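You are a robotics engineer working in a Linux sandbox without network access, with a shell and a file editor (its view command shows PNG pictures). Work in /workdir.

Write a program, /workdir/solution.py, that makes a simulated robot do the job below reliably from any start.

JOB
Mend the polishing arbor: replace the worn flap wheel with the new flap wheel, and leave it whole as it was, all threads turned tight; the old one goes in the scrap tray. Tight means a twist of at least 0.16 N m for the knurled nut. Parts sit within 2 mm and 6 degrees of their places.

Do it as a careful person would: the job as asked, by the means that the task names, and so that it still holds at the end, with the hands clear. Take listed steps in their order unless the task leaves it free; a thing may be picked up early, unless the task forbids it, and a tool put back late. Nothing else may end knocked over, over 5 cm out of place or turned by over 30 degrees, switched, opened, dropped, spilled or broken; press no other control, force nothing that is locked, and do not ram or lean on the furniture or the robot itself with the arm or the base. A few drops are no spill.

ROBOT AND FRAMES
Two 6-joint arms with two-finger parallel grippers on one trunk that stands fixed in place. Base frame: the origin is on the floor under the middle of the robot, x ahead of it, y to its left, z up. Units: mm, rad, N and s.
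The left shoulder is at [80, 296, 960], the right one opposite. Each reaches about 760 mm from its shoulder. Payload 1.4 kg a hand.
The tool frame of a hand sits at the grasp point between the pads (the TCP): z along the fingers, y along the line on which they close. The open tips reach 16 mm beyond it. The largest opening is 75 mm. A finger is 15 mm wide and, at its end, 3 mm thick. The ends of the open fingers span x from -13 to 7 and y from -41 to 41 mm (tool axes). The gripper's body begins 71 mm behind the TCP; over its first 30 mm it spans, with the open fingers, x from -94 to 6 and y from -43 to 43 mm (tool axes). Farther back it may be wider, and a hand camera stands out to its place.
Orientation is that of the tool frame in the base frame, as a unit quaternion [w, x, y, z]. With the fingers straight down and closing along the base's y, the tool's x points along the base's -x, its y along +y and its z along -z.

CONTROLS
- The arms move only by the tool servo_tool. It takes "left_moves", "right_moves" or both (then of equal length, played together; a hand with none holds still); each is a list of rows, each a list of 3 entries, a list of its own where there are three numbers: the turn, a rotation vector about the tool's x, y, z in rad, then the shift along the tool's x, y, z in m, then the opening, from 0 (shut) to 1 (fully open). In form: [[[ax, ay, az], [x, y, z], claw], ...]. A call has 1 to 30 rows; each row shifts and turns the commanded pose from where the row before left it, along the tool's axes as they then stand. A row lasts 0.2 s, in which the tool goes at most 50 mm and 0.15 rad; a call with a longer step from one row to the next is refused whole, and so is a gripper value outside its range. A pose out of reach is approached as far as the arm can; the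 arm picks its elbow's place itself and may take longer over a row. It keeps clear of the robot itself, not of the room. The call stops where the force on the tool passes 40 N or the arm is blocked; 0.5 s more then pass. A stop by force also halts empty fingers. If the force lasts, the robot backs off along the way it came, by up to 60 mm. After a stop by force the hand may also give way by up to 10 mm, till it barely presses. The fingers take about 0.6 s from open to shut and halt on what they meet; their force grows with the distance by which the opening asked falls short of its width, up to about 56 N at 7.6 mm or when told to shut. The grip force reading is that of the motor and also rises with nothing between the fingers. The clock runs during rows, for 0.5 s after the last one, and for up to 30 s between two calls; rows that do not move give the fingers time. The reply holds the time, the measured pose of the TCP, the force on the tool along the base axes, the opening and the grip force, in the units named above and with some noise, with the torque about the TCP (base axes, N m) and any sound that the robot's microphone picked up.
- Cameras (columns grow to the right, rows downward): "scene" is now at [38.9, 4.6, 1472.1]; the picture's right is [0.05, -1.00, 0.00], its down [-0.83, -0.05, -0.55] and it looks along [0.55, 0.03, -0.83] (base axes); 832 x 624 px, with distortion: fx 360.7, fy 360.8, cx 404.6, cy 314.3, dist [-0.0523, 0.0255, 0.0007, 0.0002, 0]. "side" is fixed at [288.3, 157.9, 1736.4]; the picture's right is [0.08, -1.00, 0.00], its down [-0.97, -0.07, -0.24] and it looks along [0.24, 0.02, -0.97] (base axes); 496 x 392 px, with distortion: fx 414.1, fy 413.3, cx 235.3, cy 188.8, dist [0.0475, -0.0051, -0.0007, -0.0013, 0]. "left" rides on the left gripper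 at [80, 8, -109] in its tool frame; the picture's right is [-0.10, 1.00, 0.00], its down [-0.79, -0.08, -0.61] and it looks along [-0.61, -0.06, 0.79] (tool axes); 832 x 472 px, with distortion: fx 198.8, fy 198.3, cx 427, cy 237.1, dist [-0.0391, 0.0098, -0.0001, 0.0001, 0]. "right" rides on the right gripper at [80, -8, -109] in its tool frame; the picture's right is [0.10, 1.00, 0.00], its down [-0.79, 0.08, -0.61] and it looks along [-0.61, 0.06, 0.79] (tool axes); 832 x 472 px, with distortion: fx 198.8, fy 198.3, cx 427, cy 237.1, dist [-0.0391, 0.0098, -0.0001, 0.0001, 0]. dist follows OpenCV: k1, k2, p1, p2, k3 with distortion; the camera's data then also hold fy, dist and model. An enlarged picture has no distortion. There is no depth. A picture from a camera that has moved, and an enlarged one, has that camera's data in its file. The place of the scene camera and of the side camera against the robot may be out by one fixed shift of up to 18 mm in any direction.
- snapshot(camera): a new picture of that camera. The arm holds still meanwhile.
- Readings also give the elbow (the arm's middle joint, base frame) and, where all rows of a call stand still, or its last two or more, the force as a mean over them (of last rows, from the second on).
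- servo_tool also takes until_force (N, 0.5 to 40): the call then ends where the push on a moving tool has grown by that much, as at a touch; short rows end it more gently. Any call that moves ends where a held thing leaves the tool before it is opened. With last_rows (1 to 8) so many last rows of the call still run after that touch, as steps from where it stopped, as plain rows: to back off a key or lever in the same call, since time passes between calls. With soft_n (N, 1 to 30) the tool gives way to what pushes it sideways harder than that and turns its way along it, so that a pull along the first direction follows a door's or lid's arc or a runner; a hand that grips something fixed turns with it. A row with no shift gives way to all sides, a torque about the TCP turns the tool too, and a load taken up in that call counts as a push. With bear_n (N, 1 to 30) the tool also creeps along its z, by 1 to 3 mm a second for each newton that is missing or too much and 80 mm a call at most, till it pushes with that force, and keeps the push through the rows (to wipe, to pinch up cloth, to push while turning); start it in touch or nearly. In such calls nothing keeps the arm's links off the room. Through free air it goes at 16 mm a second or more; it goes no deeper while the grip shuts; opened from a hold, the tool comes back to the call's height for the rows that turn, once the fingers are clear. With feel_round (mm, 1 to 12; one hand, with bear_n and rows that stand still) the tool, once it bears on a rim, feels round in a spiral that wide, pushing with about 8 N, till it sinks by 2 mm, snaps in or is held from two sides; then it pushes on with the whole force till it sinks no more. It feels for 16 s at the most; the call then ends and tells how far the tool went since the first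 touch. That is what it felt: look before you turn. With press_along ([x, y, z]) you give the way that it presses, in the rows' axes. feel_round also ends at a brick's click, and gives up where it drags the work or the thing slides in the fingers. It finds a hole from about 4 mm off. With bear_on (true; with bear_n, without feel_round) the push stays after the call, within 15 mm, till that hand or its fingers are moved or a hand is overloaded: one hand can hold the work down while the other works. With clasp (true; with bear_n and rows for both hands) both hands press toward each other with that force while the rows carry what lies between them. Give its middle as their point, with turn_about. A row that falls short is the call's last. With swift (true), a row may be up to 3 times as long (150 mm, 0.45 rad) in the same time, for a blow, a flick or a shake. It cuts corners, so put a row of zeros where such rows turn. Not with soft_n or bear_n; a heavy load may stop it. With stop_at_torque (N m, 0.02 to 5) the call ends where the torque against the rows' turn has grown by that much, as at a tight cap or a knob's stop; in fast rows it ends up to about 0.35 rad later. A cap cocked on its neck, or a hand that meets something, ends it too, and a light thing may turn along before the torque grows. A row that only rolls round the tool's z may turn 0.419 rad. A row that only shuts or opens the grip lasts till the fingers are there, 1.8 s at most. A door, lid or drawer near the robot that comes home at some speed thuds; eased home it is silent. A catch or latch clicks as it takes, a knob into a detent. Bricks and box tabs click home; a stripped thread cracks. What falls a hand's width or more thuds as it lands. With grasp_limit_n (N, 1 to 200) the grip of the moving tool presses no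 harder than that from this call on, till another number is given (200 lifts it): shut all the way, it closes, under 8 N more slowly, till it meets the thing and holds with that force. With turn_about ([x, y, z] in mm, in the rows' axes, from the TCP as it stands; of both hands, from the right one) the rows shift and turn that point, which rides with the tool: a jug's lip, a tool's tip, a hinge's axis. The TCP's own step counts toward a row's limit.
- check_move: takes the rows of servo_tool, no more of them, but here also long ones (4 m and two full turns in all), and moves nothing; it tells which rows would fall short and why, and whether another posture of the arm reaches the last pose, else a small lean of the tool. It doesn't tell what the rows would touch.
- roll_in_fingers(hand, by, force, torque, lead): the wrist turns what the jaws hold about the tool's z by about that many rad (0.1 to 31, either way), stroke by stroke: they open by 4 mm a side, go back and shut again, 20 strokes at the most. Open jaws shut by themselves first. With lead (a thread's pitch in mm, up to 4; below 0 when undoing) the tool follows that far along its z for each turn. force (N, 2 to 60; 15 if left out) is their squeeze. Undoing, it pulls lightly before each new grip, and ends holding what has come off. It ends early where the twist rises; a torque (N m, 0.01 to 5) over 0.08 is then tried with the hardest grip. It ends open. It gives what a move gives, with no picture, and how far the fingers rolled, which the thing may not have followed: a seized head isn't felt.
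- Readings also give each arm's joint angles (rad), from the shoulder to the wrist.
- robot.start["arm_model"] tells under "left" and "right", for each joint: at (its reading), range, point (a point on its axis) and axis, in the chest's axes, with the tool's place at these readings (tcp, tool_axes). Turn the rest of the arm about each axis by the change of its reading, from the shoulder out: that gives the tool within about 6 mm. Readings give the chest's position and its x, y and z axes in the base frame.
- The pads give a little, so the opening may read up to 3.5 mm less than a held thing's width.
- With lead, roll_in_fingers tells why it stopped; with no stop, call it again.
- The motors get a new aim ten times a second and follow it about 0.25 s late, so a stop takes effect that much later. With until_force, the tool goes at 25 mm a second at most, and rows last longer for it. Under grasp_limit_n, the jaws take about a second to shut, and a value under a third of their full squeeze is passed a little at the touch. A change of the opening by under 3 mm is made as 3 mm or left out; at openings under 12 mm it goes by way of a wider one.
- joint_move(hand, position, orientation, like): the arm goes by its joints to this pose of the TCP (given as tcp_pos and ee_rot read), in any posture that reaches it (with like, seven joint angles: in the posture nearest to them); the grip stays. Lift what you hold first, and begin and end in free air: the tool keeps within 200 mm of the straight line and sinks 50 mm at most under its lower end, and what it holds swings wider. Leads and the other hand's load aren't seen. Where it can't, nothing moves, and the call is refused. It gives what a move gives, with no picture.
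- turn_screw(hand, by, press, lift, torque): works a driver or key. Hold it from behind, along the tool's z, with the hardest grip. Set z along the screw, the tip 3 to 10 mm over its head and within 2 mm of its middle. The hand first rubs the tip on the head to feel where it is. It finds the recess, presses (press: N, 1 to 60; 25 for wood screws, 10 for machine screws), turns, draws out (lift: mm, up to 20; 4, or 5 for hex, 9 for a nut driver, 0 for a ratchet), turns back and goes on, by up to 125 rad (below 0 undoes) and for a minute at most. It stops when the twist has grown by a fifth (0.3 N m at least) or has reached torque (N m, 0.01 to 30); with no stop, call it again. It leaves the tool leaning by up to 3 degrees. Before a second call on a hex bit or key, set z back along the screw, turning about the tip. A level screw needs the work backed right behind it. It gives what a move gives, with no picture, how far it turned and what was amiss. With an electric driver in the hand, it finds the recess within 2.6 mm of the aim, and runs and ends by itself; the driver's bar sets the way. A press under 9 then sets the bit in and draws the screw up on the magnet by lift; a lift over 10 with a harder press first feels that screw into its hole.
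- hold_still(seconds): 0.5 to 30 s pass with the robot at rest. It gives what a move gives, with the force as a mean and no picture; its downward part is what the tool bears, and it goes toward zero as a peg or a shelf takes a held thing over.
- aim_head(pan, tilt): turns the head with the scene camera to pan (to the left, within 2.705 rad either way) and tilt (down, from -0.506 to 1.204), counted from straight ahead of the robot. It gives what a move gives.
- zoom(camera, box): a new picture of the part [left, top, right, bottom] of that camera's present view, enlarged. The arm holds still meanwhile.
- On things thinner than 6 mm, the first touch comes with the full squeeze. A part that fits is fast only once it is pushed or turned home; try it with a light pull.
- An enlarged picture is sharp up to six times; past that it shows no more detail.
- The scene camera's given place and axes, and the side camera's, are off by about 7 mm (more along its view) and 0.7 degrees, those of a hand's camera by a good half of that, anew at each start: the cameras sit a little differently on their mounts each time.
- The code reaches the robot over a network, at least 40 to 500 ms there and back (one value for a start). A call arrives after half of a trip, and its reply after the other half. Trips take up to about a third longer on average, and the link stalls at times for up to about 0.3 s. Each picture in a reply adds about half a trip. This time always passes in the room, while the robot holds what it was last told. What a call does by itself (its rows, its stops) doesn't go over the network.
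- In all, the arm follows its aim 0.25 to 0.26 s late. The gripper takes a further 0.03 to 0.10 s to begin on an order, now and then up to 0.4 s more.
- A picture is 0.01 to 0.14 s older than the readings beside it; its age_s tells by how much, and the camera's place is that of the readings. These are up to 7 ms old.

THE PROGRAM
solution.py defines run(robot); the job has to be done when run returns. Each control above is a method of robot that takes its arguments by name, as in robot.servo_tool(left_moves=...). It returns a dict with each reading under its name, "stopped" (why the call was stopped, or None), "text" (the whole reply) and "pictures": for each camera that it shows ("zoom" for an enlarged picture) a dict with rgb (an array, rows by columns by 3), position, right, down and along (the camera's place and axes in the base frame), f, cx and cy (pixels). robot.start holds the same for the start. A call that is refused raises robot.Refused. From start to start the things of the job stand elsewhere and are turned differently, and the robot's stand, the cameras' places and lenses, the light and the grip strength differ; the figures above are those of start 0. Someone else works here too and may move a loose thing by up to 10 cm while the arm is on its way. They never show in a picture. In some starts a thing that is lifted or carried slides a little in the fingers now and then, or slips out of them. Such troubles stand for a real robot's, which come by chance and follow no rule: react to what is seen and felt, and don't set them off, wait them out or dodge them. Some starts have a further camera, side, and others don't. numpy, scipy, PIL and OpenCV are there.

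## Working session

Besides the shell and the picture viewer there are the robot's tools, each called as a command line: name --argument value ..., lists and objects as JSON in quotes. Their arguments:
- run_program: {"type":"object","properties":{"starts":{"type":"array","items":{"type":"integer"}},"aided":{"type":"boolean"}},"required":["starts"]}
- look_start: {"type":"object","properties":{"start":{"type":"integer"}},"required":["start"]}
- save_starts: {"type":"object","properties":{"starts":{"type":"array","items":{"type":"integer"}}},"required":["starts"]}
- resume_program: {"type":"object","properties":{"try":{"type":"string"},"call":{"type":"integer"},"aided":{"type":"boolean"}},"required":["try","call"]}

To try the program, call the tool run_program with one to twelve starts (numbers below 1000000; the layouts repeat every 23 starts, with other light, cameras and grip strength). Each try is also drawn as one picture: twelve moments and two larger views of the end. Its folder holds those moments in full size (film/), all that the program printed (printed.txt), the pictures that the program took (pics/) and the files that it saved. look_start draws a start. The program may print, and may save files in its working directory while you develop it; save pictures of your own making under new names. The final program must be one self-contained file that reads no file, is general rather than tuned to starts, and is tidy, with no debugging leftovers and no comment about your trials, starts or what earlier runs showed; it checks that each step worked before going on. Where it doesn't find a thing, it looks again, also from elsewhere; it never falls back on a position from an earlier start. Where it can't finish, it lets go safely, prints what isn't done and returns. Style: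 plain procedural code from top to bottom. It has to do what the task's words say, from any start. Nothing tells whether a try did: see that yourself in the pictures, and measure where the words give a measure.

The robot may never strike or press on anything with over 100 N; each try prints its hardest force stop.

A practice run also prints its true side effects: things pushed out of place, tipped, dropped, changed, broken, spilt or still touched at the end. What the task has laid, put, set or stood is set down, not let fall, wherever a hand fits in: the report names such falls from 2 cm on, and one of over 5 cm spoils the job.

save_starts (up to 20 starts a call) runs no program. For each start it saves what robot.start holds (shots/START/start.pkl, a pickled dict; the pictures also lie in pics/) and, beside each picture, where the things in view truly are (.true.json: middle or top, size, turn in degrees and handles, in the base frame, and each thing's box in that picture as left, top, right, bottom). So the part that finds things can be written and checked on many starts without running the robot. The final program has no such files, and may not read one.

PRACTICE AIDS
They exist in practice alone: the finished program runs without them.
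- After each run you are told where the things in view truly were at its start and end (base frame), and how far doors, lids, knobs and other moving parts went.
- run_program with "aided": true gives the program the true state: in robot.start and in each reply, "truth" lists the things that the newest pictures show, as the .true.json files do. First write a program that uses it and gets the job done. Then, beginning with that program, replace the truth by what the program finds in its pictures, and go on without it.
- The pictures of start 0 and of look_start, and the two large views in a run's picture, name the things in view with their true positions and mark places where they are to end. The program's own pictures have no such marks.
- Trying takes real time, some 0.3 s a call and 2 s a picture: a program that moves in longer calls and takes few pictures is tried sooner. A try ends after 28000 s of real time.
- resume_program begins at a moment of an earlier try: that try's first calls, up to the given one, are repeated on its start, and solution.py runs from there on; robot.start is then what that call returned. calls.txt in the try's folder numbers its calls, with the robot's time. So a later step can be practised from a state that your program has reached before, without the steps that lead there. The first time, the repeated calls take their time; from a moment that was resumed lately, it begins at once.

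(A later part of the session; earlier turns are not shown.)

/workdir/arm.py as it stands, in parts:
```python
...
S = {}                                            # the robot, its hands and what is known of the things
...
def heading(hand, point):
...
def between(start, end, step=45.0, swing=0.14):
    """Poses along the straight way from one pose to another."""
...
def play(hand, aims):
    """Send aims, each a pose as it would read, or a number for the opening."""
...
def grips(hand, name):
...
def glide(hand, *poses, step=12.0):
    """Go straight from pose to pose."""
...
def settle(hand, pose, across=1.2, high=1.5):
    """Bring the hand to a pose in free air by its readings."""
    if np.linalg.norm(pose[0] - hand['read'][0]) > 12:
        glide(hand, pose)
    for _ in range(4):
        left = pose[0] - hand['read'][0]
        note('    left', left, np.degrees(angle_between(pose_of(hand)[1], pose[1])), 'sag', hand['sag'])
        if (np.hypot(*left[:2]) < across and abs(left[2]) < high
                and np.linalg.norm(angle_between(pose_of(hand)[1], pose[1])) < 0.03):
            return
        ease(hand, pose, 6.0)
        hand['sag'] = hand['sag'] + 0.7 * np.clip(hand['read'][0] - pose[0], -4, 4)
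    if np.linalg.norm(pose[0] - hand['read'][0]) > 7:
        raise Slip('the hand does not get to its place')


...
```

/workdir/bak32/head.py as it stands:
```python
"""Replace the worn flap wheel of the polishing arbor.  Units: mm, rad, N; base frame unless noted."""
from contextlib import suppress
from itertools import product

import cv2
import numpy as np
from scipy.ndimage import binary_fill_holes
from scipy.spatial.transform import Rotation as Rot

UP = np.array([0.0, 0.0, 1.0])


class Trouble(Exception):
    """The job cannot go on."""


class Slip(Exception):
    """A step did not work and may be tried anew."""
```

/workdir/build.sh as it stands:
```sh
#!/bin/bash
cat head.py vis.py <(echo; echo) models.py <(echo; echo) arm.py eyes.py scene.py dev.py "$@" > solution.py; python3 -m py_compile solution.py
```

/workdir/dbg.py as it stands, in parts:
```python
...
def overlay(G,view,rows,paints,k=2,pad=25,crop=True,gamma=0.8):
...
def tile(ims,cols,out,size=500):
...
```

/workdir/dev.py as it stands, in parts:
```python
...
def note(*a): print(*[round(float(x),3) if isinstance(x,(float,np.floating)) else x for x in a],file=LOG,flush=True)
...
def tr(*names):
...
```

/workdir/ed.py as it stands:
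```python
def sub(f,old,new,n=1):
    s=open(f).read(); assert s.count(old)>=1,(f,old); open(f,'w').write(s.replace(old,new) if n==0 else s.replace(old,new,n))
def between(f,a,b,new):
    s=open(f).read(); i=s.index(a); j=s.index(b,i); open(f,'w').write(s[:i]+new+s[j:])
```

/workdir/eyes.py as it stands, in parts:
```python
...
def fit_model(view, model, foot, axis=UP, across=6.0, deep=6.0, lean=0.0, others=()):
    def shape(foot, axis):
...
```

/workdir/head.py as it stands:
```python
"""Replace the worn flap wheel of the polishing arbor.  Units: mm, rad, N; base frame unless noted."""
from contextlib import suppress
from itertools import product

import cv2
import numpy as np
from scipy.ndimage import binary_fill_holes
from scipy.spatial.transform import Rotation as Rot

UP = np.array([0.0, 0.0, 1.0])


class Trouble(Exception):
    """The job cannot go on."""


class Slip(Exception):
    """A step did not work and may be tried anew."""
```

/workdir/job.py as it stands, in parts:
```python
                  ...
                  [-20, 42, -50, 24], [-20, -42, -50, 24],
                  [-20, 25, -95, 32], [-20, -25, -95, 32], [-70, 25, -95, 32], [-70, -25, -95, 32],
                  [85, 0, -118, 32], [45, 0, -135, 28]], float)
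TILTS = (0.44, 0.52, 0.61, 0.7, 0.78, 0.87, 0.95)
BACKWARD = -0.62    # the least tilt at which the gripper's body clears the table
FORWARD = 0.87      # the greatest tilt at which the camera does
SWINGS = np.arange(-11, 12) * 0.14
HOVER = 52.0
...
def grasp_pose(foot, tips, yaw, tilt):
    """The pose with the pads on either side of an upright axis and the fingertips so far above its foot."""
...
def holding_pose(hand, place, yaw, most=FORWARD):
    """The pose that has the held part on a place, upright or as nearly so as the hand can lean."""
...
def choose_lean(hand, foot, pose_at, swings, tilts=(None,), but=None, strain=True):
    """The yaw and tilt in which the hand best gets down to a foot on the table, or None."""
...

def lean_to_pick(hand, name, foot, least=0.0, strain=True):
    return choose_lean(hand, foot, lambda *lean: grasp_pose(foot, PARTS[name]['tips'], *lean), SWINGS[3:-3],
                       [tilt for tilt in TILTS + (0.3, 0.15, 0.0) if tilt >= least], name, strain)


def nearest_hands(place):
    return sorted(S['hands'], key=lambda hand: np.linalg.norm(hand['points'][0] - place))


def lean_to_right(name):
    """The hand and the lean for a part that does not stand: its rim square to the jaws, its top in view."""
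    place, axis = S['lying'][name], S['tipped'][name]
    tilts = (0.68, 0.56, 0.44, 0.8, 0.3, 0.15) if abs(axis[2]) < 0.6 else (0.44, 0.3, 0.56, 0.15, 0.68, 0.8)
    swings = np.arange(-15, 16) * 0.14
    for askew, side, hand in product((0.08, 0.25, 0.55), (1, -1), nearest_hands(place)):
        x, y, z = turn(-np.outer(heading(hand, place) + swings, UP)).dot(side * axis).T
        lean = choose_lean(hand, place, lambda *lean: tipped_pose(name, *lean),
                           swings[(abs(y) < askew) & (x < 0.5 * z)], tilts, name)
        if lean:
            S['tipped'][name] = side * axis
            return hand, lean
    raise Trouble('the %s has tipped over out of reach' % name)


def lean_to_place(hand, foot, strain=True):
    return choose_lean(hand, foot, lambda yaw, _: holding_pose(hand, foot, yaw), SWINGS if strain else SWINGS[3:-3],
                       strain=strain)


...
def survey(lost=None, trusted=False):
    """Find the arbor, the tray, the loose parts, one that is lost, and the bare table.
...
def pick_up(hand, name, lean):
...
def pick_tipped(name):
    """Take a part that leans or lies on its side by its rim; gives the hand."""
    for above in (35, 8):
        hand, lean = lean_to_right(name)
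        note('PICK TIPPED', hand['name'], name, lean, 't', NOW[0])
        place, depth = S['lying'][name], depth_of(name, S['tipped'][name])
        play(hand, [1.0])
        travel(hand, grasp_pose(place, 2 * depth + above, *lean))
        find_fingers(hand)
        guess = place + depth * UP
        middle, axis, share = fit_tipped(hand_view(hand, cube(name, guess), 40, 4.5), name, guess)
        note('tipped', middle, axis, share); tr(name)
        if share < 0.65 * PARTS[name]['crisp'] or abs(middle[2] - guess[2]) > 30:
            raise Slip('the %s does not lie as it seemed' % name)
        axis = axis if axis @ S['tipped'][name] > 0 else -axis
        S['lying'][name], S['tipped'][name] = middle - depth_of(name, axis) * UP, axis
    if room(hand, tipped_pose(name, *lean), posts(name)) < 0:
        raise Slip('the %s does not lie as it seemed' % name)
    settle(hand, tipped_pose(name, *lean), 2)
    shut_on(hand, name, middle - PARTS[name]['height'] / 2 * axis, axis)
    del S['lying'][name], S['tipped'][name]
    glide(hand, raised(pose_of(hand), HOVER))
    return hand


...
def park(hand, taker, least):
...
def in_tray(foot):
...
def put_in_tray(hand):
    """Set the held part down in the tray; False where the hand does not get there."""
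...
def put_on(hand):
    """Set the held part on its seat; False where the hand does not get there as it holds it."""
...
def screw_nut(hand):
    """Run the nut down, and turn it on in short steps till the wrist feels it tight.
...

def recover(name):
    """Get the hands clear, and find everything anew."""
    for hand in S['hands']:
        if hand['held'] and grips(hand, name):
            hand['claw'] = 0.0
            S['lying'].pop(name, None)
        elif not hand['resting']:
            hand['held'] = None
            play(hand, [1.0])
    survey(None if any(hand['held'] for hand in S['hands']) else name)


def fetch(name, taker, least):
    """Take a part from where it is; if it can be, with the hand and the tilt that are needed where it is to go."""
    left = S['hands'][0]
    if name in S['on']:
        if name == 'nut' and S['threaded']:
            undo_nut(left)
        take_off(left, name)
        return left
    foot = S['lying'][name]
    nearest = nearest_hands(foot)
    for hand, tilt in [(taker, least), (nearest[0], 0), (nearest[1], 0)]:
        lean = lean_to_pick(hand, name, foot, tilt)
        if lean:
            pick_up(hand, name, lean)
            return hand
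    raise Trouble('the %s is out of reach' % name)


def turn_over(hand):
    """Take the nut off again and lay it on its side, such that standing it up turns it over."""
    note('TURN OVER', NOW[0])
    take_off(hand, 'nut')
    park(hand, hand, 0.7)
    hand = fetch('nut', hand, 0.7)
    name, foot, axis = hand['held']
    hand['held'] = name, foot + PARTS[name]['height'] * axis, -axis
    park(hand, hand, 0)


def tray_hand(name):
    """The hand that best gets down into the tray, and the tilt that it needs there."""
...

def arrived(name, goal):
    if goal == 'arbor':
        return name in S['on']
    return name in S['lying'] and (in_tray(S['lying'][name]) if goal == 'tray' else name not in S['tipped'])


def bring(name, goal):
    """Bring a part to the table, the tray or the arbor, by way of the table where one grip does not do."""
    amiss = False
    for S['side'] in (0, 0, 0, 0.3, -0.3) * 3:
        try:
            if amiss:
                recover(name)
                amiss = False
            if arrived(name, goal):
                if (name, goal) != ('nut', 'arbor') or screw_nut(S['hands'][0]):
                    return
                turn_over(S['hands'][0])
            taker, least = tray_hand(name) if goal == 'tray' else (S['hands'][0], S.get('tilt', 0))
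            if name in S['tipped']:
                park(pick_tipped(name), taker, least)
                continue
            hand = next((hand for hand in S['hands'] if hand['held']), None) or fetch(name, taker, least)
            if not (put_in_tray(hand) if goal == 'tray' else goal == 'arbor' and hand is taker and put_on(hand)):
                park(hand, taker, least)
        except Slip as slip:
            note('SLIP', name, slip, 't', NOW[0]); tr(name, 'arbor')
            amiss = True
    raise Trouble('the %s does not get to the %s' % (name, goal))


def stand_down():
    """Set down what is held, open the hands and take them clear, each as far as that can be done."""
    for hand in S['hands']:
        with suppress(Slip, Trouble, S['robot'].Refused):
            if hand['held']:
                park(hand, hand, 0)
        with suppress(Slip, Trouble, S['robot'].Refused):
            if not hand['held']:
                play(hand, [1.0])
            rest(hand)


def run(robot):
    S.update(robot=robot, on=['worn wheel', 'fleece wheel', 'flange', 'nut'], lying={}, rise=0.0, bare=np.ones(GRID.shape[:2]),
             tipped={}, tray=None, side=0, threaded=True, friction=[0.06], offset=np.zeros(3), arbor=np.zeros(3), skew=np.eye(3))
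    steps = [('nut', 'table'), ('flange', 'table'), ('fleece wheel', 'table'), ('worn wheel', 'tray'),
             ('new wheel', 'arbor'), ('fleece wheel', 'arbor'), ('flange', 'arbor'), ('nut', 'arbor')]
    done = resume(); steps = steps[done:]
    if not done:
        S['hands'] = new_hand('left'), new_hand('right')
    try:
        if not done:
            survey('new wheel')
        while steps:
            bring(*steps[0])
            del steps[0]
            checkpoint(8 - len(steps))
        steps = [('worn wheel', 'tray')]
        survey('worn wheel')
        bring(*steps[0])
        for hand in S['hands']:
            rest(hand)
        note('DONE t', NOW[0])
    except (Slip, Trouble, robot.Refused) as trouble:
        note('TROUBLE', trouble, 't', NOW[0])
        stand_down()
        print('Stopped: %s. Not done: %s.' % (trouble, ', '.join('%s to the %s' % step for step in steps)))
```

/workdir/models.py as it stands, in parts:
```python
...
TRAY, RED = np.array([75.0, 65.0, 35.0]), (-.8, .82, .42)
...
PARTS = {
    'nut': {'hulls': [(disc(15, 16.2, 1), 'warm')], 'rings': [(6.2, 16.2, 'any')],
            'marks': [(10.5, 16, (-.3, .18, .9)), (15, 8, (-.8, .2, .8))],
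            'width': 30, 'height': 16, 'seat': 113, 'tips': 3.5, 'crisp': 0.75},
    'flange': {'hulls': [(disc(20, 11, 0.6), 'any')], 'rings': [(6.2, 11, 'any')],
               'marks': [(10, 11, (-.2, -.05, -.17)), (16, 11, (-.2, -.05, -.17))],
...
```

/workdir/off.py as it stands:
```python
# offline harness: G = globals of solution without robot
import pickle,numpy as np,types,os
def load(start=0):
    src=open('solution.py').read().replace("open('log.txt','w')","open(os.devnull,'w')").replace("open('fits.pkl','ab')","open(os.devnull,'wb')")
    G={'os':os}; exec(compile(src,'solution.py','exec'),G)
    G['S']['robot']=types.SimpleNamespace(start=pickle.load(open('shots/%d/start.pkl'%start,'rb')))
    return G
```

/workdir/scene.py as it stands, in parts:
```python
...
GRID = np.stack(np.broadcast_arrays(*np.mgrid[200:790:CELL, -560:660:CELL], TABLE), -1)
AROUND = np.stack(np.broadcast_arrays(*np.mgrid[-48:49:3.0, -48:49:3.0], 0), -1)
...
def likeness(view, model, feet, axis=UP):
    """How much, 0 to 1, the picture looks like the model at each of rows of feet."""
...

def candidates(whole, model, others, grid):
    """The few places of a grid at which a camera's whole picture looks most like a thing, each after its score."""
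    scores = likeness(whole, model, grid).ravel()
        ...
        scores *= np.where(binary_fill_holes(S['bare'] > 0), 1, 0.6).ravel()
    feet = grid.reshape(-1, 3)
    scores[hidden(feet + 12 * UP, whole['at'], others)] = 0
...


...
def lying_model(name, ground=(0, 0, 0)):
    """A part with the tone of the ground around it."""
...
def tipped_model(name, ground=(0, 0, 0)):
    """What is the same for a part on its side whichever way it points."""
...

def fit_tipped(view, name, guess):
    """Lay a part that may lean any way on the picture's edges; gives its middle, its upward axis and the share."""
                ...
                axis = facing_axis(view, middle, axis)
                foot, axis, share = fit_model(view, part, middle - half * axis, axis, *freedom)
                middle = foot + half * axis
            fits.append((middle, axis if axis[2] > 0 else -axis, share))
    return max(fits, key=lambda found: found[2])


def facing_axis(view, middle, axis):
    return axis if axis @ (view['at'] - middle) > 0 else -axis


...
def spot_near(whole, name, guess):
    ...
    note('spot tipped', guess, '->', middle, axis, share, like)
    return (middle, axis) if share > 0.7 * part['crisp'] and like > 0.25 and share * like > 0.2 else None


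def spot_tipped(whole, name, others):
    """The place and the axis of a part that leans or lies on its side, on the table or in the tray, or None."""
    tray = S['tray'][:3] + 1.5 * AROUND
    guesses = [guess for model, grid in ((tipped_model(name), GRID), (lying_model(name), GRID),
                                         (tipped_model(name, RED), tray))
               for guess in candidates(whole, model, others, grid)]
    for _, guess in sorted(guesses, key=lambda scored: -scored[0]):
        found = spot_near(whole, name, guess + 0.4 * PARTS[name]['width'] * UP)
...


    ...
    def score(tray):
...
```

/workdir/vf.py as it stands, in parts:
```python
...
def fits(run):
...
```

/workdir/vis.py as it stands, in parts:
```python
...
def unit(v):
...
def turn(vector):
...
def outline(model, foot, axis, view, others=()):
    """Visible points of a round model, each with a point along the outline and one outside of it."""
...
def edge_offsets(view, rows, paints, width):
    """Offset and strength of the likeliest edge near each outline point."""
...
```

View /workdir/v/a.png

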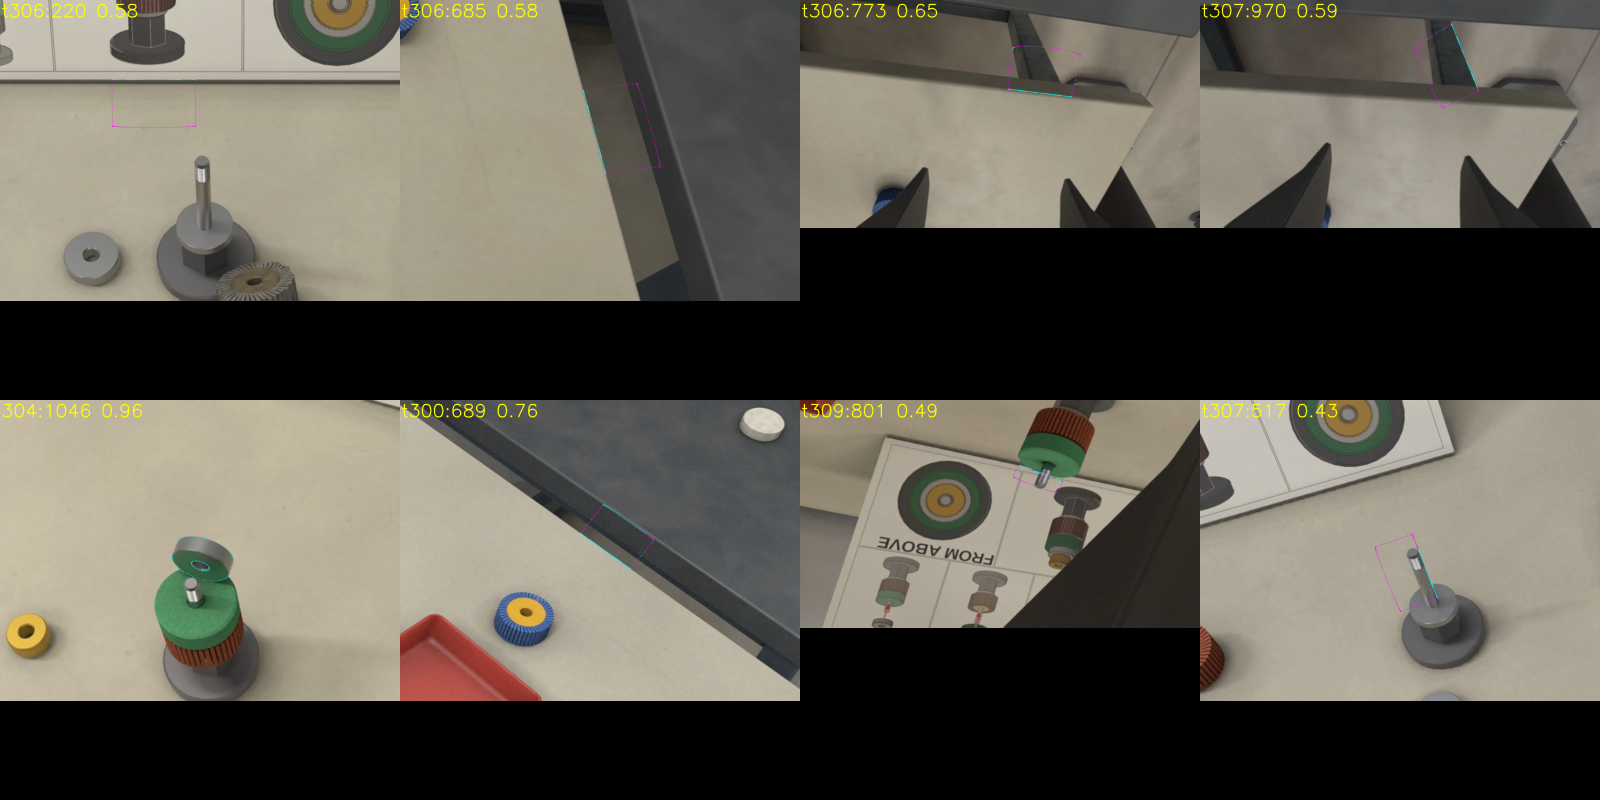

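```bash
cd /workdir && cat > e6.py <<'EOF'
from ed import *
sub('scene.py','''def fit_tipped(view, name, guess):''','''def all_round(view, model, foot, axis):
    """The share of an outline that lies on edges, with each of its sides counting alike."""
    rows, paints = outline(model, foot, axis, view)[:2]
    offset, strength, normal, _ = edge_offsets(view, rows, paints, 1.5)
    hits, sides = (abs(offset) < 1.5) & (strength > 0.25), np.rint(np.arctan2(*normal.T) * 4 / np.pi) % 8
    return np.mean([hits[sides == side].sum() / max((sides == side).sum(), 3) for side in range(8)])


def fit_tipped(view, name, guess):''')
sub('scene.py','''                foot, axis, share = fit_model(view, part, middle - half * axis, axis, *freedom)
                middle = foot + half * axis
            fits.append((middle, axis if axis[2] > 0 else -axis, share))''','''                foot, axis, _ = fit_model(view, part, middle - half * axis, axis, *freedom)
                middle = foot + half * axis
            fits.append((middle, axis if axis[2] > 0 else -axis, all_round(view, part, foot, axis)))''')
EOF
python3 e6.py; ./build.sh job.py; cat > t30.py <<'EOF'
import sys,numpy as np,off,vf,glob,pickle
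G=off.load(); G['S']['rise']=0; G['keep']=lambda *a:0; UP=G['UP']; P=G['PARTS']
def nm(m): return [n for n,p in P.items() if p['marks'][0][2]==m['marks'][0][2]][0]
# re-score stored groups of general fits
for run in sorted(glob.glob('runs/033_start*')):
    run=run[5:]; F=vf.fits(run); L=[l.split() for l in open('runs/%s/log.txt'%run)]; out=[]; seen=set()
    for a,l in zip(L,L[1:]):
        if l and (l[0]=='tipped' or l[:2]==['spot','tipped']):
            i=int(a[0][4:]); v,m,args,f=F[i]; key=(l[0],)+tuple((F[i-87][2][0]/15).round())
            if key in seen: continue
            seen.add(key); v=vf.dec(v)
            sc=[(G['all_round'](v,m,*F[k][3][:2]),k) for k in range(i-86,i+1,2)]; s,k=max(sc); f=F[k][3]
            like=G['likeness'](v,m,f[0][None,None],f[1])[0,0] if 'table' in v else -1
            if s>0.33 or l[0]=='tipped': out.append('%s%d %s %s %.2f/%.2f/%.2f'%('H' if l[0]=='tipped' else 'S',i,nm(m)[:4],f[0].round().astype(int).tolist(),s,f[2],like))
    print(run,len(seen)); print('\n'.join(' | '.join(out[k:k+3]) for k in range(0,len(out),3)))
EOF
python3 t30.py 2>&1 | tr -d ','
```

```text
033_start300 50
S689 worn [774 -305 818] 0.39/0.76/0.22 | S777 worn [719 -360 777] 0.47/0.59/0.04 | S865 worn [774 -321 768] 0.44/0.54/0.03
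S953 worn [673 -392 826] 0.41/0.83/0.20 | S1041 worn [636 -215 769] 0.49/0.30/0.10 | S1305 worn [398 75 711] 0.40/0.31/0.19
S1393 worn [371 11 836] 0.44/0.38/0.11 | S1481 worn [536 -151 824] 0.50/0.43/0.08 | S1569 worn [626 -56 776] 0.34/0.26/0.23
S1657 worn [691 -98 749] 0.40/0.45/0.00 | S1745 worn [776 -313 811] 0.36/0.79/0.25 | S1921 worn [809 -282 809] 0.37/0.78/0.20
S2009 worn [761 -364 787] 0.41/0.55/0.21 | S2097 worn [651 -214 758] 0.48/0.36/0.10 | S2361 worn [371 28 833] 0.37/0.31/0.11
S2537 worn [573 -163 769] 0.33/0.32/0.08 | S2625 worn [622 -94 724] 0.33/0.33/0.00 | S2801 worn [697 -379 782] 0.45/0.54/0.04
S2889 worn [748 -294 804] 0.50/0.77/0.04 | S2977 worn [705 -351 834] 0.34/0.78/0.18 | S3065 worn [730 -338 826] 0.41/0.74/0.21
S3153 worn [624 -211 784] 0.39/0.28/0.11 | S3593 worn [608 -428 807] 0.49/0.78/0.04 | S3769 worn [668 -167 783] 0.42/0.33/0.15
S4033 worn [409 90 769] 0.43/0.36/0.13 | S4473 worn [605 -420 764] 0.34/0.25/0.21 | S4561 worn [628 -56 761] 0.43/0.60/0.00
S4825 worn [678 -101 766] 0.45/0.33/0.00 | S4913 worn [374 -1 764] 0.44/0.43/0.23 | S5001 worn [351 -53 804] 0.48/0.46/0.23
S5089 worn [519 -247 800] 0.44/0.42/0.27 | S5265 worn [657 -99 757] 0.45/0.32/0.13 | H5353 worn [645 -56 779] 0.30/0.38/-1.00
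033_start301 1
S235 worn [521 145 849] 0.41/0.28/0.29
033_start302 34
S209 flee [417 73 812] 0.95/0.95/0.89 | S929 new  [460 -64 763] 0.46/0.31/0.08 | S1017 new  [423 -126 773] 0.44/0.32/0.17
S1105 new  [421 -119 763] 0.43/0.38/0.17 | S1193 new  [490 -122 744] 0.46/0.40/0.05 | S1281 new  [414 -109 743] 0.45/0.26/0.17
S1369 new  [441 -65 815] 0.43/0.50/0.17 | S1457 new  [464 -156 794] 0.40/0.32/0.10 | S1545 new  [412 -108 791] 0.49/0.36/0.20
S2073 new  [455 -48 770] 0.47/0.27/0.10 | S2161 new  [469 -66 727] 0.37/0.32/0.13 | S2249 new  [437 -42 807] 0.55/0.36/0.10
S2337 new  [428 -90 756] 0.50/0.29/0.13 | S2601 new  [497 -71 717] 0.46/0.41/0.09 | S2689 new  [431 -90 752] 0.49/0.33/0.14
S2777 new  [487 -169 760] 0.37/0.35/0.11 | S3041 new  [437 -125 774] 0.46/0.52/0.18 | S3129 new  [408 -140 780] 0.42/0.56/0.19
S3217 new  [411 -130 782] 0.39/0.61/0.18 | S3305 new  [497 -156 770] 0.43/0.42/0.29 | S3393 new  [540 -211 730] 0.43/0.54/0.05
S3481 new  [498 -130 777] 0.48/0.35/0.12 | S3569 new  [502 -153 766] 0.48/0.59/0.04 | S3657 new  [411 -134 780] 0.45/0.61/0.18
S3921 new  [480 -147 737] 0.48/0.62/0.15 | S4009 new  [401 -83 750] 0.47/0.63/0.15 | S4097 new  [454 -23 762] 0.40/0.28/0.12
S4185 new  [475 -153 791] 0.39/0.35/0.12 | S4273 new  [548 -30 704] 0.47/0.42/0.08 | S4361 new  [576 -122 783] 0.44/0.50/0.03
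S4537 new  [545 -20 745] 0.46/0.37/0.02 | S4625 new  [425 -66 798] 0.50/0.30/0.11
033_start303 12
S1010 new  [543 174 768] 0.53/0.39/0.16 | S1098 new  [458 -322 711] 0.35/0.34/0.00 | S1186 new  [469 -331 766] 0.37/0.33/0.12
S1274 new  [425 -301 790] 0.34/0.23/0.04 | S1362 new  [456 -246 766] 0.48/0.20/0.13 | S1538 new  [556 200 769] 0.96/0.95/0.55
H1626 new  [537 165 755] 0.94/0.92/-1.00 | H1714 new  [549 164 766] 0.86/0.83/-1.00
033_start304 35
S341 new  [388 160 755] 0.40/0.35/0.56 | S1046 flan [391 133 865] 0.98/0.96/0.00 | S1134 flan [375 138 739] 0.51/0.40/0.08
S1310 flan [695 483 776] 0.36/0.40/0.28 | S1398 flan [463 157 706] 0.47/0.39/0.21 | S1486 flan [360 148 747] 0.61/0.47/0.00
S1574 flan [435 -456 682] 0.75/0.70/0.00 | S1662 flan [385 -254 729] 0.75/0.58/0.12 | S1750 flan [406 -251 720] 0.65/0.51/0.11
S1838 flan [468 -324 729] 0.40/0.42/0.00 | S1926 flan [446 -216 771] 0.59/0.56/0.00 | S2102 flan [432 143 736] 0.57/0.44/0.30
S2190 flan [367 140 766] 0.62/0.56/0.00 | S2542 flan [437 147 778] 0.49/0.47/0.06 | S3598 flan [475 173 718] 0.44/0.42/0.06
S3686 flan [434 -431 708] 0.69/0.62/0.01 | S3774 flan [395 -247 728] 0.73/0.64/0.13 | S3862 flan [364 -348 722] 0.50/0.65/0.00
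S3950 flan [476 -4 724] 0.67/0.50/0.14 | S4038 flan [555 -134 760] 0.40/0.52/0.45 | H4126 flan [563 -161 755] 0.40/0.36/-1.00
H4214 flan [578 -172 772] 0.40/0.21/-1.00 | S5218 flan [363 153 736] 0.58/0.43/0.24 | S5746 flan [324 -326 775] 0.45/0.43/0.02
H6538 flan [176 146 761] 0.00/0.00/-1.00 | H7278 flan [674 501 796] 0.27/0.29/-1.00 | H7366 flan [717 473 764] 0.24/0.15/-1.00
S9990 flan [409 -267 723] 0.61/0.53/0.09
033_start305 2
S701 flee [477 204 759] 0.92/0.88/0.79
033_start306 11
S685 worn [356 -342 909] 0.34/0.54/0.13 | H773 worn [376 -478 715] 0.34/0.65/-1.00 | H1426 worn [393 -449 722] 0.29/0.25/-1.00
H2081 worn [404 -452 727] 0.30/0.25/-1.00 | H2169 worn [443 -457 699] 0.41/0.35/-1.00 | H3562 worn [424 -463 761] 0.31/0.24/-1.00
H4216 worn [351 -484 751] 0.33/0.13/-1.00
033_start307 19
H882 worn [419 -489 748] 0.23/0.18/-1.00 | H970 worn [430 -501 701] 0.38/0.59/-1.00 | S1536 worn [400 -393 880] 0.33/0.55/0.11
H1712 worn [403 -489 822] 0.39/0.41/-1.00 | S2277 worn [379 -394 880] 0.36/0.53/0.13 | H3194 worn [351 -493 807] 0.33/0.29/-1.00
H5330 worn [466 -487 758] 0.19/0.11/-1.00 | S5984 worn [403 -387 889] 0.40/0.70/0.11 | S6072 worn [349 -395 879] 0.37/0.52/0.14
H6160 worn [404 -531 748] 0.39/0.73/-1.00 | H6814 worn [355 -532 748] 0.37/0.63/-1.00 | H8298 worn [380 -488 800] 0.33/0.31/-1.00
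H10346 worn [416 -484 736] 0.27/0.21/-1.00 | H10434 worn [464 -533 748] 0.31/0.14/-1.00
033_start308 0

033_start309 7
S983 flan [474 57 739] 0.69/0.54/0.00 | S1599 flan [730 -468 752] 0.41/0.84/0.39
033_start310 34
S207 flee [394 117 814] 0.94/0.94/0.92 | S873 flee [375 398 737] 0.38/0.33/0.27 | S961 flee [397 412 731] 0.39/0.34/0.17
S1049 flee [386 445 744] 0.39/0.33/0.27 | S1137 flee [357 424 757] 0.41/0.39/0.28 | S1313 flee [369 394 752] 0.39/0.35/0.23
S1401 flee [628 -89 768] 0.41/0.42/0.65 | S1577 flee [430 -269 781] 0.64/0.55/0.00 | S1841 flee [357 400 798] 0.43/0.35/0.30
S1929 flee [360 422 754] 0.52/0.40/0.19 | S2017 flee [392 380 740] 0.35/0.33/0.21 | S2545 flee [373 415 724] 0.42/0.36/0.25
S2721 flee [379 416 729] 0.38/0.33/0.21 | S2897 flee [394 397 768] 0.37/0.29/0.19 | S3073 flee [375 436 730] 0.34/0.29/0.26
S3161 flee [432 -266 779] 0.67/0.56/0.00 | S3249 flee [344 494 745] 0.47/0.35/0.23 | S3337 flee [355 470 767] 0.46/0.36/0.19
S3513 flee [340 496 791] 0.44/0.39/0.34 | S3601 flee [376 494 698] 0.40/0.34/0.09 | S3689 flee [353 457 758] 0.40/0.45/0.15
S3777 flee [385 455 693] 0.39/0.30/0.12 | S4041 flee [337 271 733] 0.46/0.51/0.24 | S4657 flee [461 -289 744] 0.59/0.53/0.00
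033_start311 2
S208 flee [399 165 817] 0.97/0.96/0.93
```

```bash
cd /workdir && cat > e7.py <<'EOF'
from ed import *
sub('scene.py',"foot, axis, _ = fit_model(view, part, middle - half * axis, axis, *freedom)","foot, axis, share = fit_model(view, part, middle - half * axis, axis, *freedom)")
sub('scene.py',"-axis, all_round(view, part, foot, axis)))","-axis, min(share, all_round(view, part, foot, axis))))")
sub('scene.py',"if share > 0.7 * part['crisp'] and like > 0.25 and share * like > 0.2 else None","if share > 0.85 * part['crisp'] and share * like > 0.18 else None")
sub('job.py',"if share < 0.65 * PARTS[name]['crisp'] or abs(middle","if share < 0.75 * PARTS[name]['crisp'] or abs(middle")
between('scene.py','def candidates(','    feet = grid.reshape','''def candidates(whole, model, others, grid, weights=1):
    """The few places of a grid at which a camera's whole picture looks most like a thing, each after its score."""
    scores = np.ravel(likeness(whole, model, grid) * weights)
''')
between('scene.py',"    tray = S['tray'][:3] + 1.5 * AROUND\n    guesses","    for _, guess in sorted(guesses",'''    inner = cv2.convexHull(cv2.findNonZero(np.uint8(S['bare'] >= min(12, S['bare'].max()))))
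    weights = cv2.fillConvexPoly(np.full(GRID.shape[:2], 0.3), inner, 1)
    guesses = [*candidates(whole, tipped_model(name), others, GRID, weights),
               *candidates(whole, lying_model(name), others, GRID, weights),
               *candidates(whole, tipped_model(name, RED), others, S['tray'][:3] + 1.5 * AROUND)]
''')
sub('job.py'," bare=np.ones(GRID.shape[:2]),","")
sub('arm.py',"""> 12:
        glide(hand, pose)""","""> 12:
        glide(hand, pose, step=7)""")
EOF
python3 e7.py; ./build.sh job.py; cat > t28.py <<'EOF'
import sys,time,numpy as np,off,vf,cv2
from dbg import overlay,tile
G=off.load(); G['S']['rise']=0; G['keep']=lambda *a:0; UP=G['UP']; ims=[]
def go(run,i,name,middle=None):
    v,m,a,f=vf.fits(run)[i]; v=vf.dec(v); t=time.time(); P=G['PARTS'][name]
    mid=np.array(middle if middle is not None else a[0]+0.4*P['width']*UP,float)
    r=G['fit_tipped'](v,name,mid); ax=G['facing_axis'](v,*r[:2]); foot=r[0]-P['height']/2*ax
    like=G['likeness'](v,P,foot[None,None],ax)[0,0] if 'table' in v else -1
    print(run,i,name,r[0].round(0),r[1].round(2),'lean %.0f share %.2f like %.2f'%(np.degrees(np.arccos(r[1][2])),r[2],like),'%.1fs'%(time.time()-t))
    rows,p=G['outline'](P,foot,ax,v)[:2]; ims.append(overlay(G,v,rows,p,3))
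if __name__=='__main__':
    for i in (126,149): go('032_start212',i,'worn wheel')
    go('032_start212',116,'worn wheel'); go('031_start211',116,'worn wheel'); go('031_start203',120,'worn wheel')
    go('032_start214',91,'nut',[480,86,872])
    go('033_start306',219,'worn wheel',[441,46,767])
    go('033_start311',444,'flange')
    tile(ims,4,'v/a.png',330)
EOF
python3 t28.py; cat > t31.py <<'EOF'
import off,pickle,glob,re,numpy as np
from numpy import array
G=off.load(); S=G['S']
for s,name in ((301,'fleece wheel'),(305,'fleece wheel')):
    S.update(pickle.load(open(sorted(glob.glob('runs/033_start%d/state_*.pkl'%s))[-1],'rb')))
    l=[l for l in open('runs/033_start%d/log.txt'%s) if l.startswith('SURVEY')][-1]
    S['lying'],S['tipped']=[eval(x) for x in re.findall(r'\{.*?\}',l)]; S['on']=eval(re.search(r"\} (\[.*?\])",l).group(1))
    foot=S['lying'][name]
    for hand in S['hands']:
        hand['held']=None; out=[]
        for sw in np.arange(-15,16)*.14:
            yaw=G['heading'](hand,foot)+sw; best=None
            for t in (.15,.3,.44,.56,.68,.8):
                p=G['tipped_pose'](name,yaw,t) if S['tipped'] else G['grasp_pose'](foot,4,yaw,t)
                if G['in_reach'](hand,p,.55) and G['in_reach'](hand,G['raised'](p,60),.43): best=max(best or -99,G['room'](hand,p,G['posts'](name)))
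            ask=abs(S['tipped'][name]@G['leaning'](yaw,0)[:,1]) if S['tipped'] else 0
            if best is not None: out.append('%.1f:%d'%(sw,best)+('*' if ask<.55 and S['tipped'] else ''))
        print(s,hand['name'],*out)
EOF
python3 t31.py
```

```text
032_start212 126 worn wheel [322. -54. 756.] [-0.14 -0.23  0.96] lean 16 share 0.71 like 0.77 3.3s
032_start212 149 worn wheel [318. -43. 745.] [-0.09 -0.24  0.97] lean 15 share 0.63 like 0.73 3.3s
032_start212 116 worn wheel [266.  60. 753.] [ 0.04 -0.01  1.  ] lean 2 share 0.64 like -1.00 7.3s
031_start211 116 worn wheel [437. -61. 751.] [ 0.03 -0.01  1.  ] lean 1 share 0.46 like -1.00 9.2s
031_start203 120 worn wheel [ 363. -123.  750.] [-0.02  0.01  1.  ] lean 1 share 0.48 like -1.00 10.3s
032_start214 91 nut [475.  86. 875.] [-0.47  0.18  0.86] lean 30 share 0.90 like 0.39 2.6s
033_start306 219 worn wheel [453.  48. 747.] [ 0.31 -0.13  0.94] lean 19 share 0.29 like 0.26 2.8s
033_start311 444 flange [341. 177. 744.] [ 0.86 -0.41  0.31] lean 72 share 0.49 like -1.00 8.5s
301 left -2.0:-6 -1.8:6 -1.7:14 -1.5:18 -1.4:14 -1.3:9 -1.1:3 -1.0:-1 -0.8:-6 -0.7:-9 -0.6:-9 -0.4:-8 -0.3:-6 -0.1:-6 0.0:-6 0.1:-6 0.3:-6 0.4:-3 0.6:1 0.7:5 0.8:4 1.0:0 1.1:1 1.3:6 1.4:11 1.5:15 1.7:15 1.8:12 2.0:6
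301 right -0.1:1 0.0:-4 0.1:-9
305 left -2.0:16 -1.8:21 -1.7:26 -1.5:29 -1.4:25 -1.3:20 -1.1:14 -1.0:9 -0.8:3 -0.7:-1 -0.6:-7 -0.4:-9* -0.3:-9* -0.1:-9* 0.0:-9* 0.1:-9* 0.3:-9* 0.4:-9* 0.6:-6* 0.7:-1 0.8:4 1.0:9 1.1:15 1.3:20 1.4:25 1.5:29 1.7:27 1.8:22 2.0:16
305 right -0.6:-6* -0.4:0 -0.3:4 -0.1:10 0.0:15 0.1:20 0.3:8 0.4:14 0.6:15
```

View /workdir/v/a.png

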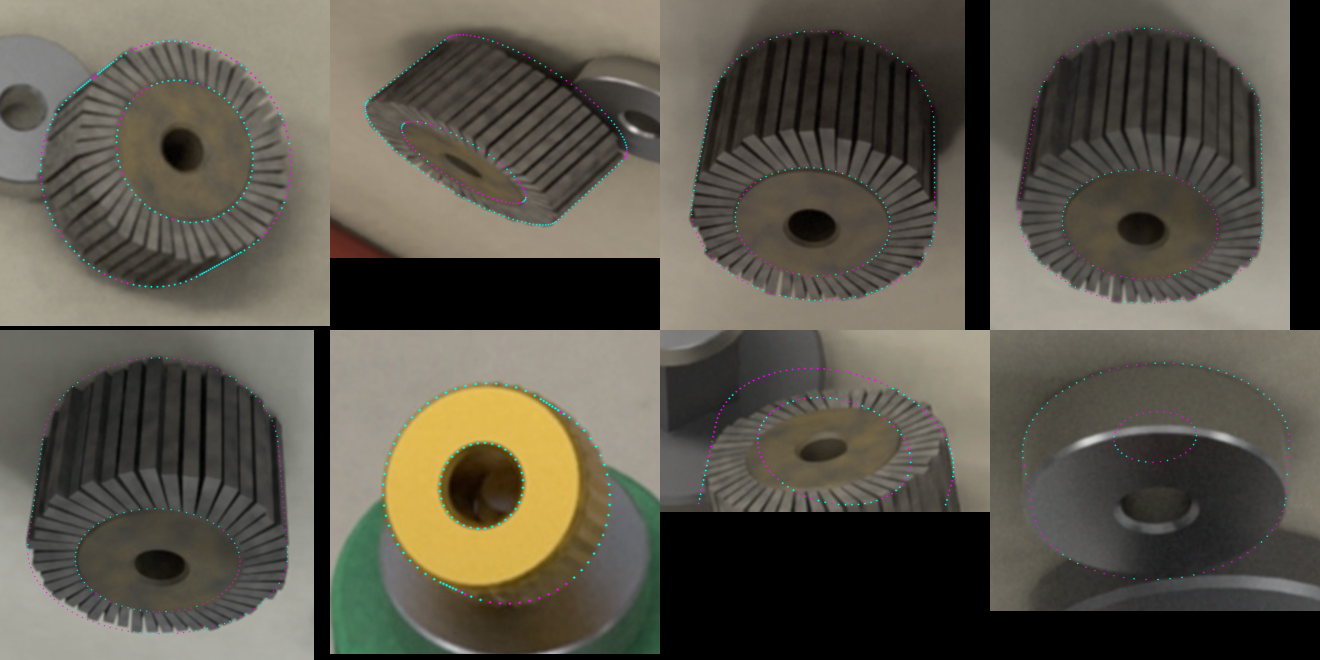

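```bash
cd /workdir && cat > e8.py <<'EOF'
from ed import *
between('scene.py','def fit_tipped(','def facing_axis(','''def fit_tipped(view, name, guess):
    """Lay a part that may lean any way on the picture's edges; gives its middle, its upward axis and the share."""
    part, half, near = PARTS[name], PARTS[name]['height'] / 2, unit((view['at'] - guess) * [1, 1, 0])

    def fitted(middle, axis, across, deep):
        for freedom in ((across, deep, 0.15), (0, 4, 0.08)):
            axis = facing_axis(view, middle, axis)
            foot, axis, share = fit_model(view, part, middle - half * axis, axis, *freedom)
            middle = foot + half * axis
        return middle, axis if axis[2] > 0 else -axis, min(share, all_round(view, part, foot, axis))
    fits = [fitted(guess, np.cos(lean) * UP + np.sin(lean) * turn(angle * UP) @ near, 30, 26)
            for lean, count, span in ((0, 1, 2), (0.4, 6, 2), (0.8, 12, 2), (1.2, 16, 2), (1.57, 9, 1))
            for angle in ((np.arange(count) + 0.5) / count - 0.5) * span * np.pi]
    middle, axis, _ = max(fits, key=lambda found: found[2])
    # With its axis mirrored in the line of sight, a part has the same contour.
    sight = unit(view['at'] - middle)
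    fits += [fitted(middle, other, 5, 5) for other in (2 * (axis @ sight) * sight - axis, UP)]
    return max(fits, key=lambda found: found[2])


''')
sub('job.py',"""[-70, -25, -95, 32],
""","""[-70, -25, -95, 32],
                  [-80, 30, -85, 23], [-80, -30, -85, 23], [-80, 0, -85, 21], [-45, 0, -90, 21],
""")
sub('job.py',"SWINGS = np.arange(-11, 12) * 0.14","SWINGS = np.arange(-15, 16) * 0.14")
between('job.py','def lean_to_pick(','def nearest_hands(','''def lean_to_pick(hand, name, foot, least=0.0, strain=True, widest=1.2):
    return choose_lean(hand, foot, lambda *lean: grasp_pose(foot, PARTS[name]['tips'], *lean),
                       SWINGS[abs(SWINGS) < widest], [tilt for tilt in TILTS + (0.3, 0.15, 0.0) if tilt >= least],
                       name, strain)


''')
sub('job.py',"    swings = np.arange(-15, 16) * 0.14\n","")
sub('job.py',"heading(hand, place) + swings, UP","heading(hand, place) + SWINGS, UP")
sub('job.py',"swings[(abs(y) < askew)","SWINGS[(abs(y) < askew)")
sub('job.py',"""holding_pose(hand, foot, yaw), SWINGS if strain else SWINGS[3:-3],
                       strain=strain)""","""holding_pose(hand, foot, yaw),
                       SWINGS[abs(SWINGS) < (1.6 if strain else 1.2)], strain=strain)""")
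sub('job.py',"raise Trouble('the %s has tipped over out of reach' % name)","raise Crowded('the %s has tipped over out of reach' % name)")
between('job.py',"    nearest = nearest_hands(foot)\n","def turn_over(",'''    for hand, tilt, widest in [(taker, least, 1.2), *product(nearest_hands(foot), [0], [1.2]),
                               *product(nearest_hands(foot), [0], [2.0])]:
        lean = lean_to_pick(hand, name, foot, tilt, widest=widest)
        if lean:
            pick_up(hand, name, lean)
            return hand
    raise Crowded('the %s is out of reach' % name)


''')
sub('head.py','''class Slip(''','''class Crowded(Trouble):
    """No hand gets to a part."""


class Slip(''')
between('job.py','def recover(','def fetch(','''def recover(name):
    """Get the hands clear, and find everything anew."""
    for hand in S['hands']:
        if hand['held'] and grips(hand, name):
            hand['claw'] = 0.0
            S['lying'].pop(name, None)
        elif not hand['resting']:
            hand['held'] = None
            play(hand, [1.0])
    stood = None if name in S['tipped'] else S['lying'].get(name)
    survey(None if any(hand['held'] for hand in S['hands']) else name)
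    # A part that has not moved, and yet could not be taken, may lean on something.
    if stood is not None and name in S['lying'] and np.linalg.norm(S['lying'][name] - stood) < 15:
        S['tipped'].setdefault(name, UP)


''')
between('job.py','def arrived(','def stand_down(','''def arrived(name, goal):
    if goal == 'arbor' or name not in S['lying']:
        return goal == 'arbor' and name in S['on']
    if goal == 'tray':
        return in_tray(S['lying'][name])
    return name not in S['tipped'] and (goal == 'table' or np.linalg.norm(S['lying'][name] - S['former']) > 30)


def make_room(name):
    """Move the nearest other part aside; False if there is none near."""
    near = sorted((np.linalg.norm(foot - S['lying'][name]), other) for other, foot in S['lying'].items()
                  if other != name and not in_tray(foot))
    if not near or near[0][0] > 110:
        return False
    note('MAKE ROOM', name, near[0], 't', NOW[0])
    S['former'] = S['lying'][near[0][1]]
    bring(near[0][1], 'side')
    return True


def bring(name, goal):
    """Bring a part to the table, the side, the tray or the arbor, by way of the table where one grip does not do."""
    amiss = False
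    for S['side'] in (0, 0, 0, 0.3, -0.3) * 3:
        try:
            if amiss:
                recover(name)
                amiss = False
            if arrived(name, goal):
                if (name, goal) != ('nut', 'arbor') or screw_nut(S['hands'][0]):
                    return
                turn_over(S['hands'][0])
            taker, least = tray_hand(name) if goal == 'tray' else (S['hands'][0], S.get('tilt', 0))
            if name in S['tipped']:
                park(pick_tipped(name), taker, least)
                continue
            hand = next((hand for hand in S['hands'] if hand['held']), None) or fetch(name, taker, least)
            if not (put_in_tray(hand) if goal == 'tray' else goal == 'arbor' and hand is taker and put_on(hand)):
                park(hand, taker, least)
        except Slip as slip:
            note('SLIP', name, slip, 't', NOW[0]); tr(name, 'arbor')
            amiss = True
        except Crowded:
            if goal == 'side' or not make_room(name):
                raise
    raise Trouble('the %s does not get to the %s' % (name, goal))


''')
EOF
python3 e8.py; ./build.sh job.py; python3 t28.py | tail -3; grep -n "S\['tipped'\]" job.py
```

```text
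032_start214 91 nut [475.  86. 875.] [-0.47  0.18  0.86] lean 30 share 0.90 like 0.39 2.6s
033_start306 219 worn wheel [453.  48. 747.] [ 0.31 -0.13  0.94] lean 19 share 0.29 like 0.26 2.8s
033_start311 444 flange [340. 177. 747.] [-0.02  0.    1.  ] lean 1 share 0.81 like -1.00 7.8s
39:    tips = max(depth_of(name, S['tipped'][name]) - 9, PARTS[name]['tips'])
115:    place, axis = S['lying'][name], S['tipped'][name]
122:            S['tipped'][name] = side * axis
204:        S['lying'][name], S['tipped'][name] = askew
218:            S['lying'][name], S['tipped'][name] = found
247:    S['on'], S['tipped'] = [name for name in S['on'] if name != lost], {}
259:            note('SURVEY', S['arbor'], S['tray'], S['lying'], S['tipped'], S['on'], 'offset', S['offset'], 't', NOW[0])
385:        place, depth = S['lying'][name], depth_of(name, S['tipped'][name])
394:        axis = axis if axis @ S['tipped'][name] > 0 else -axis
395:        S['lying'][name], S['tipped'][name] = middle - depth_of(name, axis) * UP, axis
400:    del S['lying'][name], S['tipped'][name]
421:        S['tipped'][name] = axis
694:    stood = None if name in S['tipped'] else S['lying'].get(name)
698:        S['tipped'].setdefault(name, UP)
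744:    return name not in S['tipped'] and (goal == 'table' or np.linalg.norm(S['lying'][name] - S['former']) > 30)
772:            if name in S['tipped']:
```

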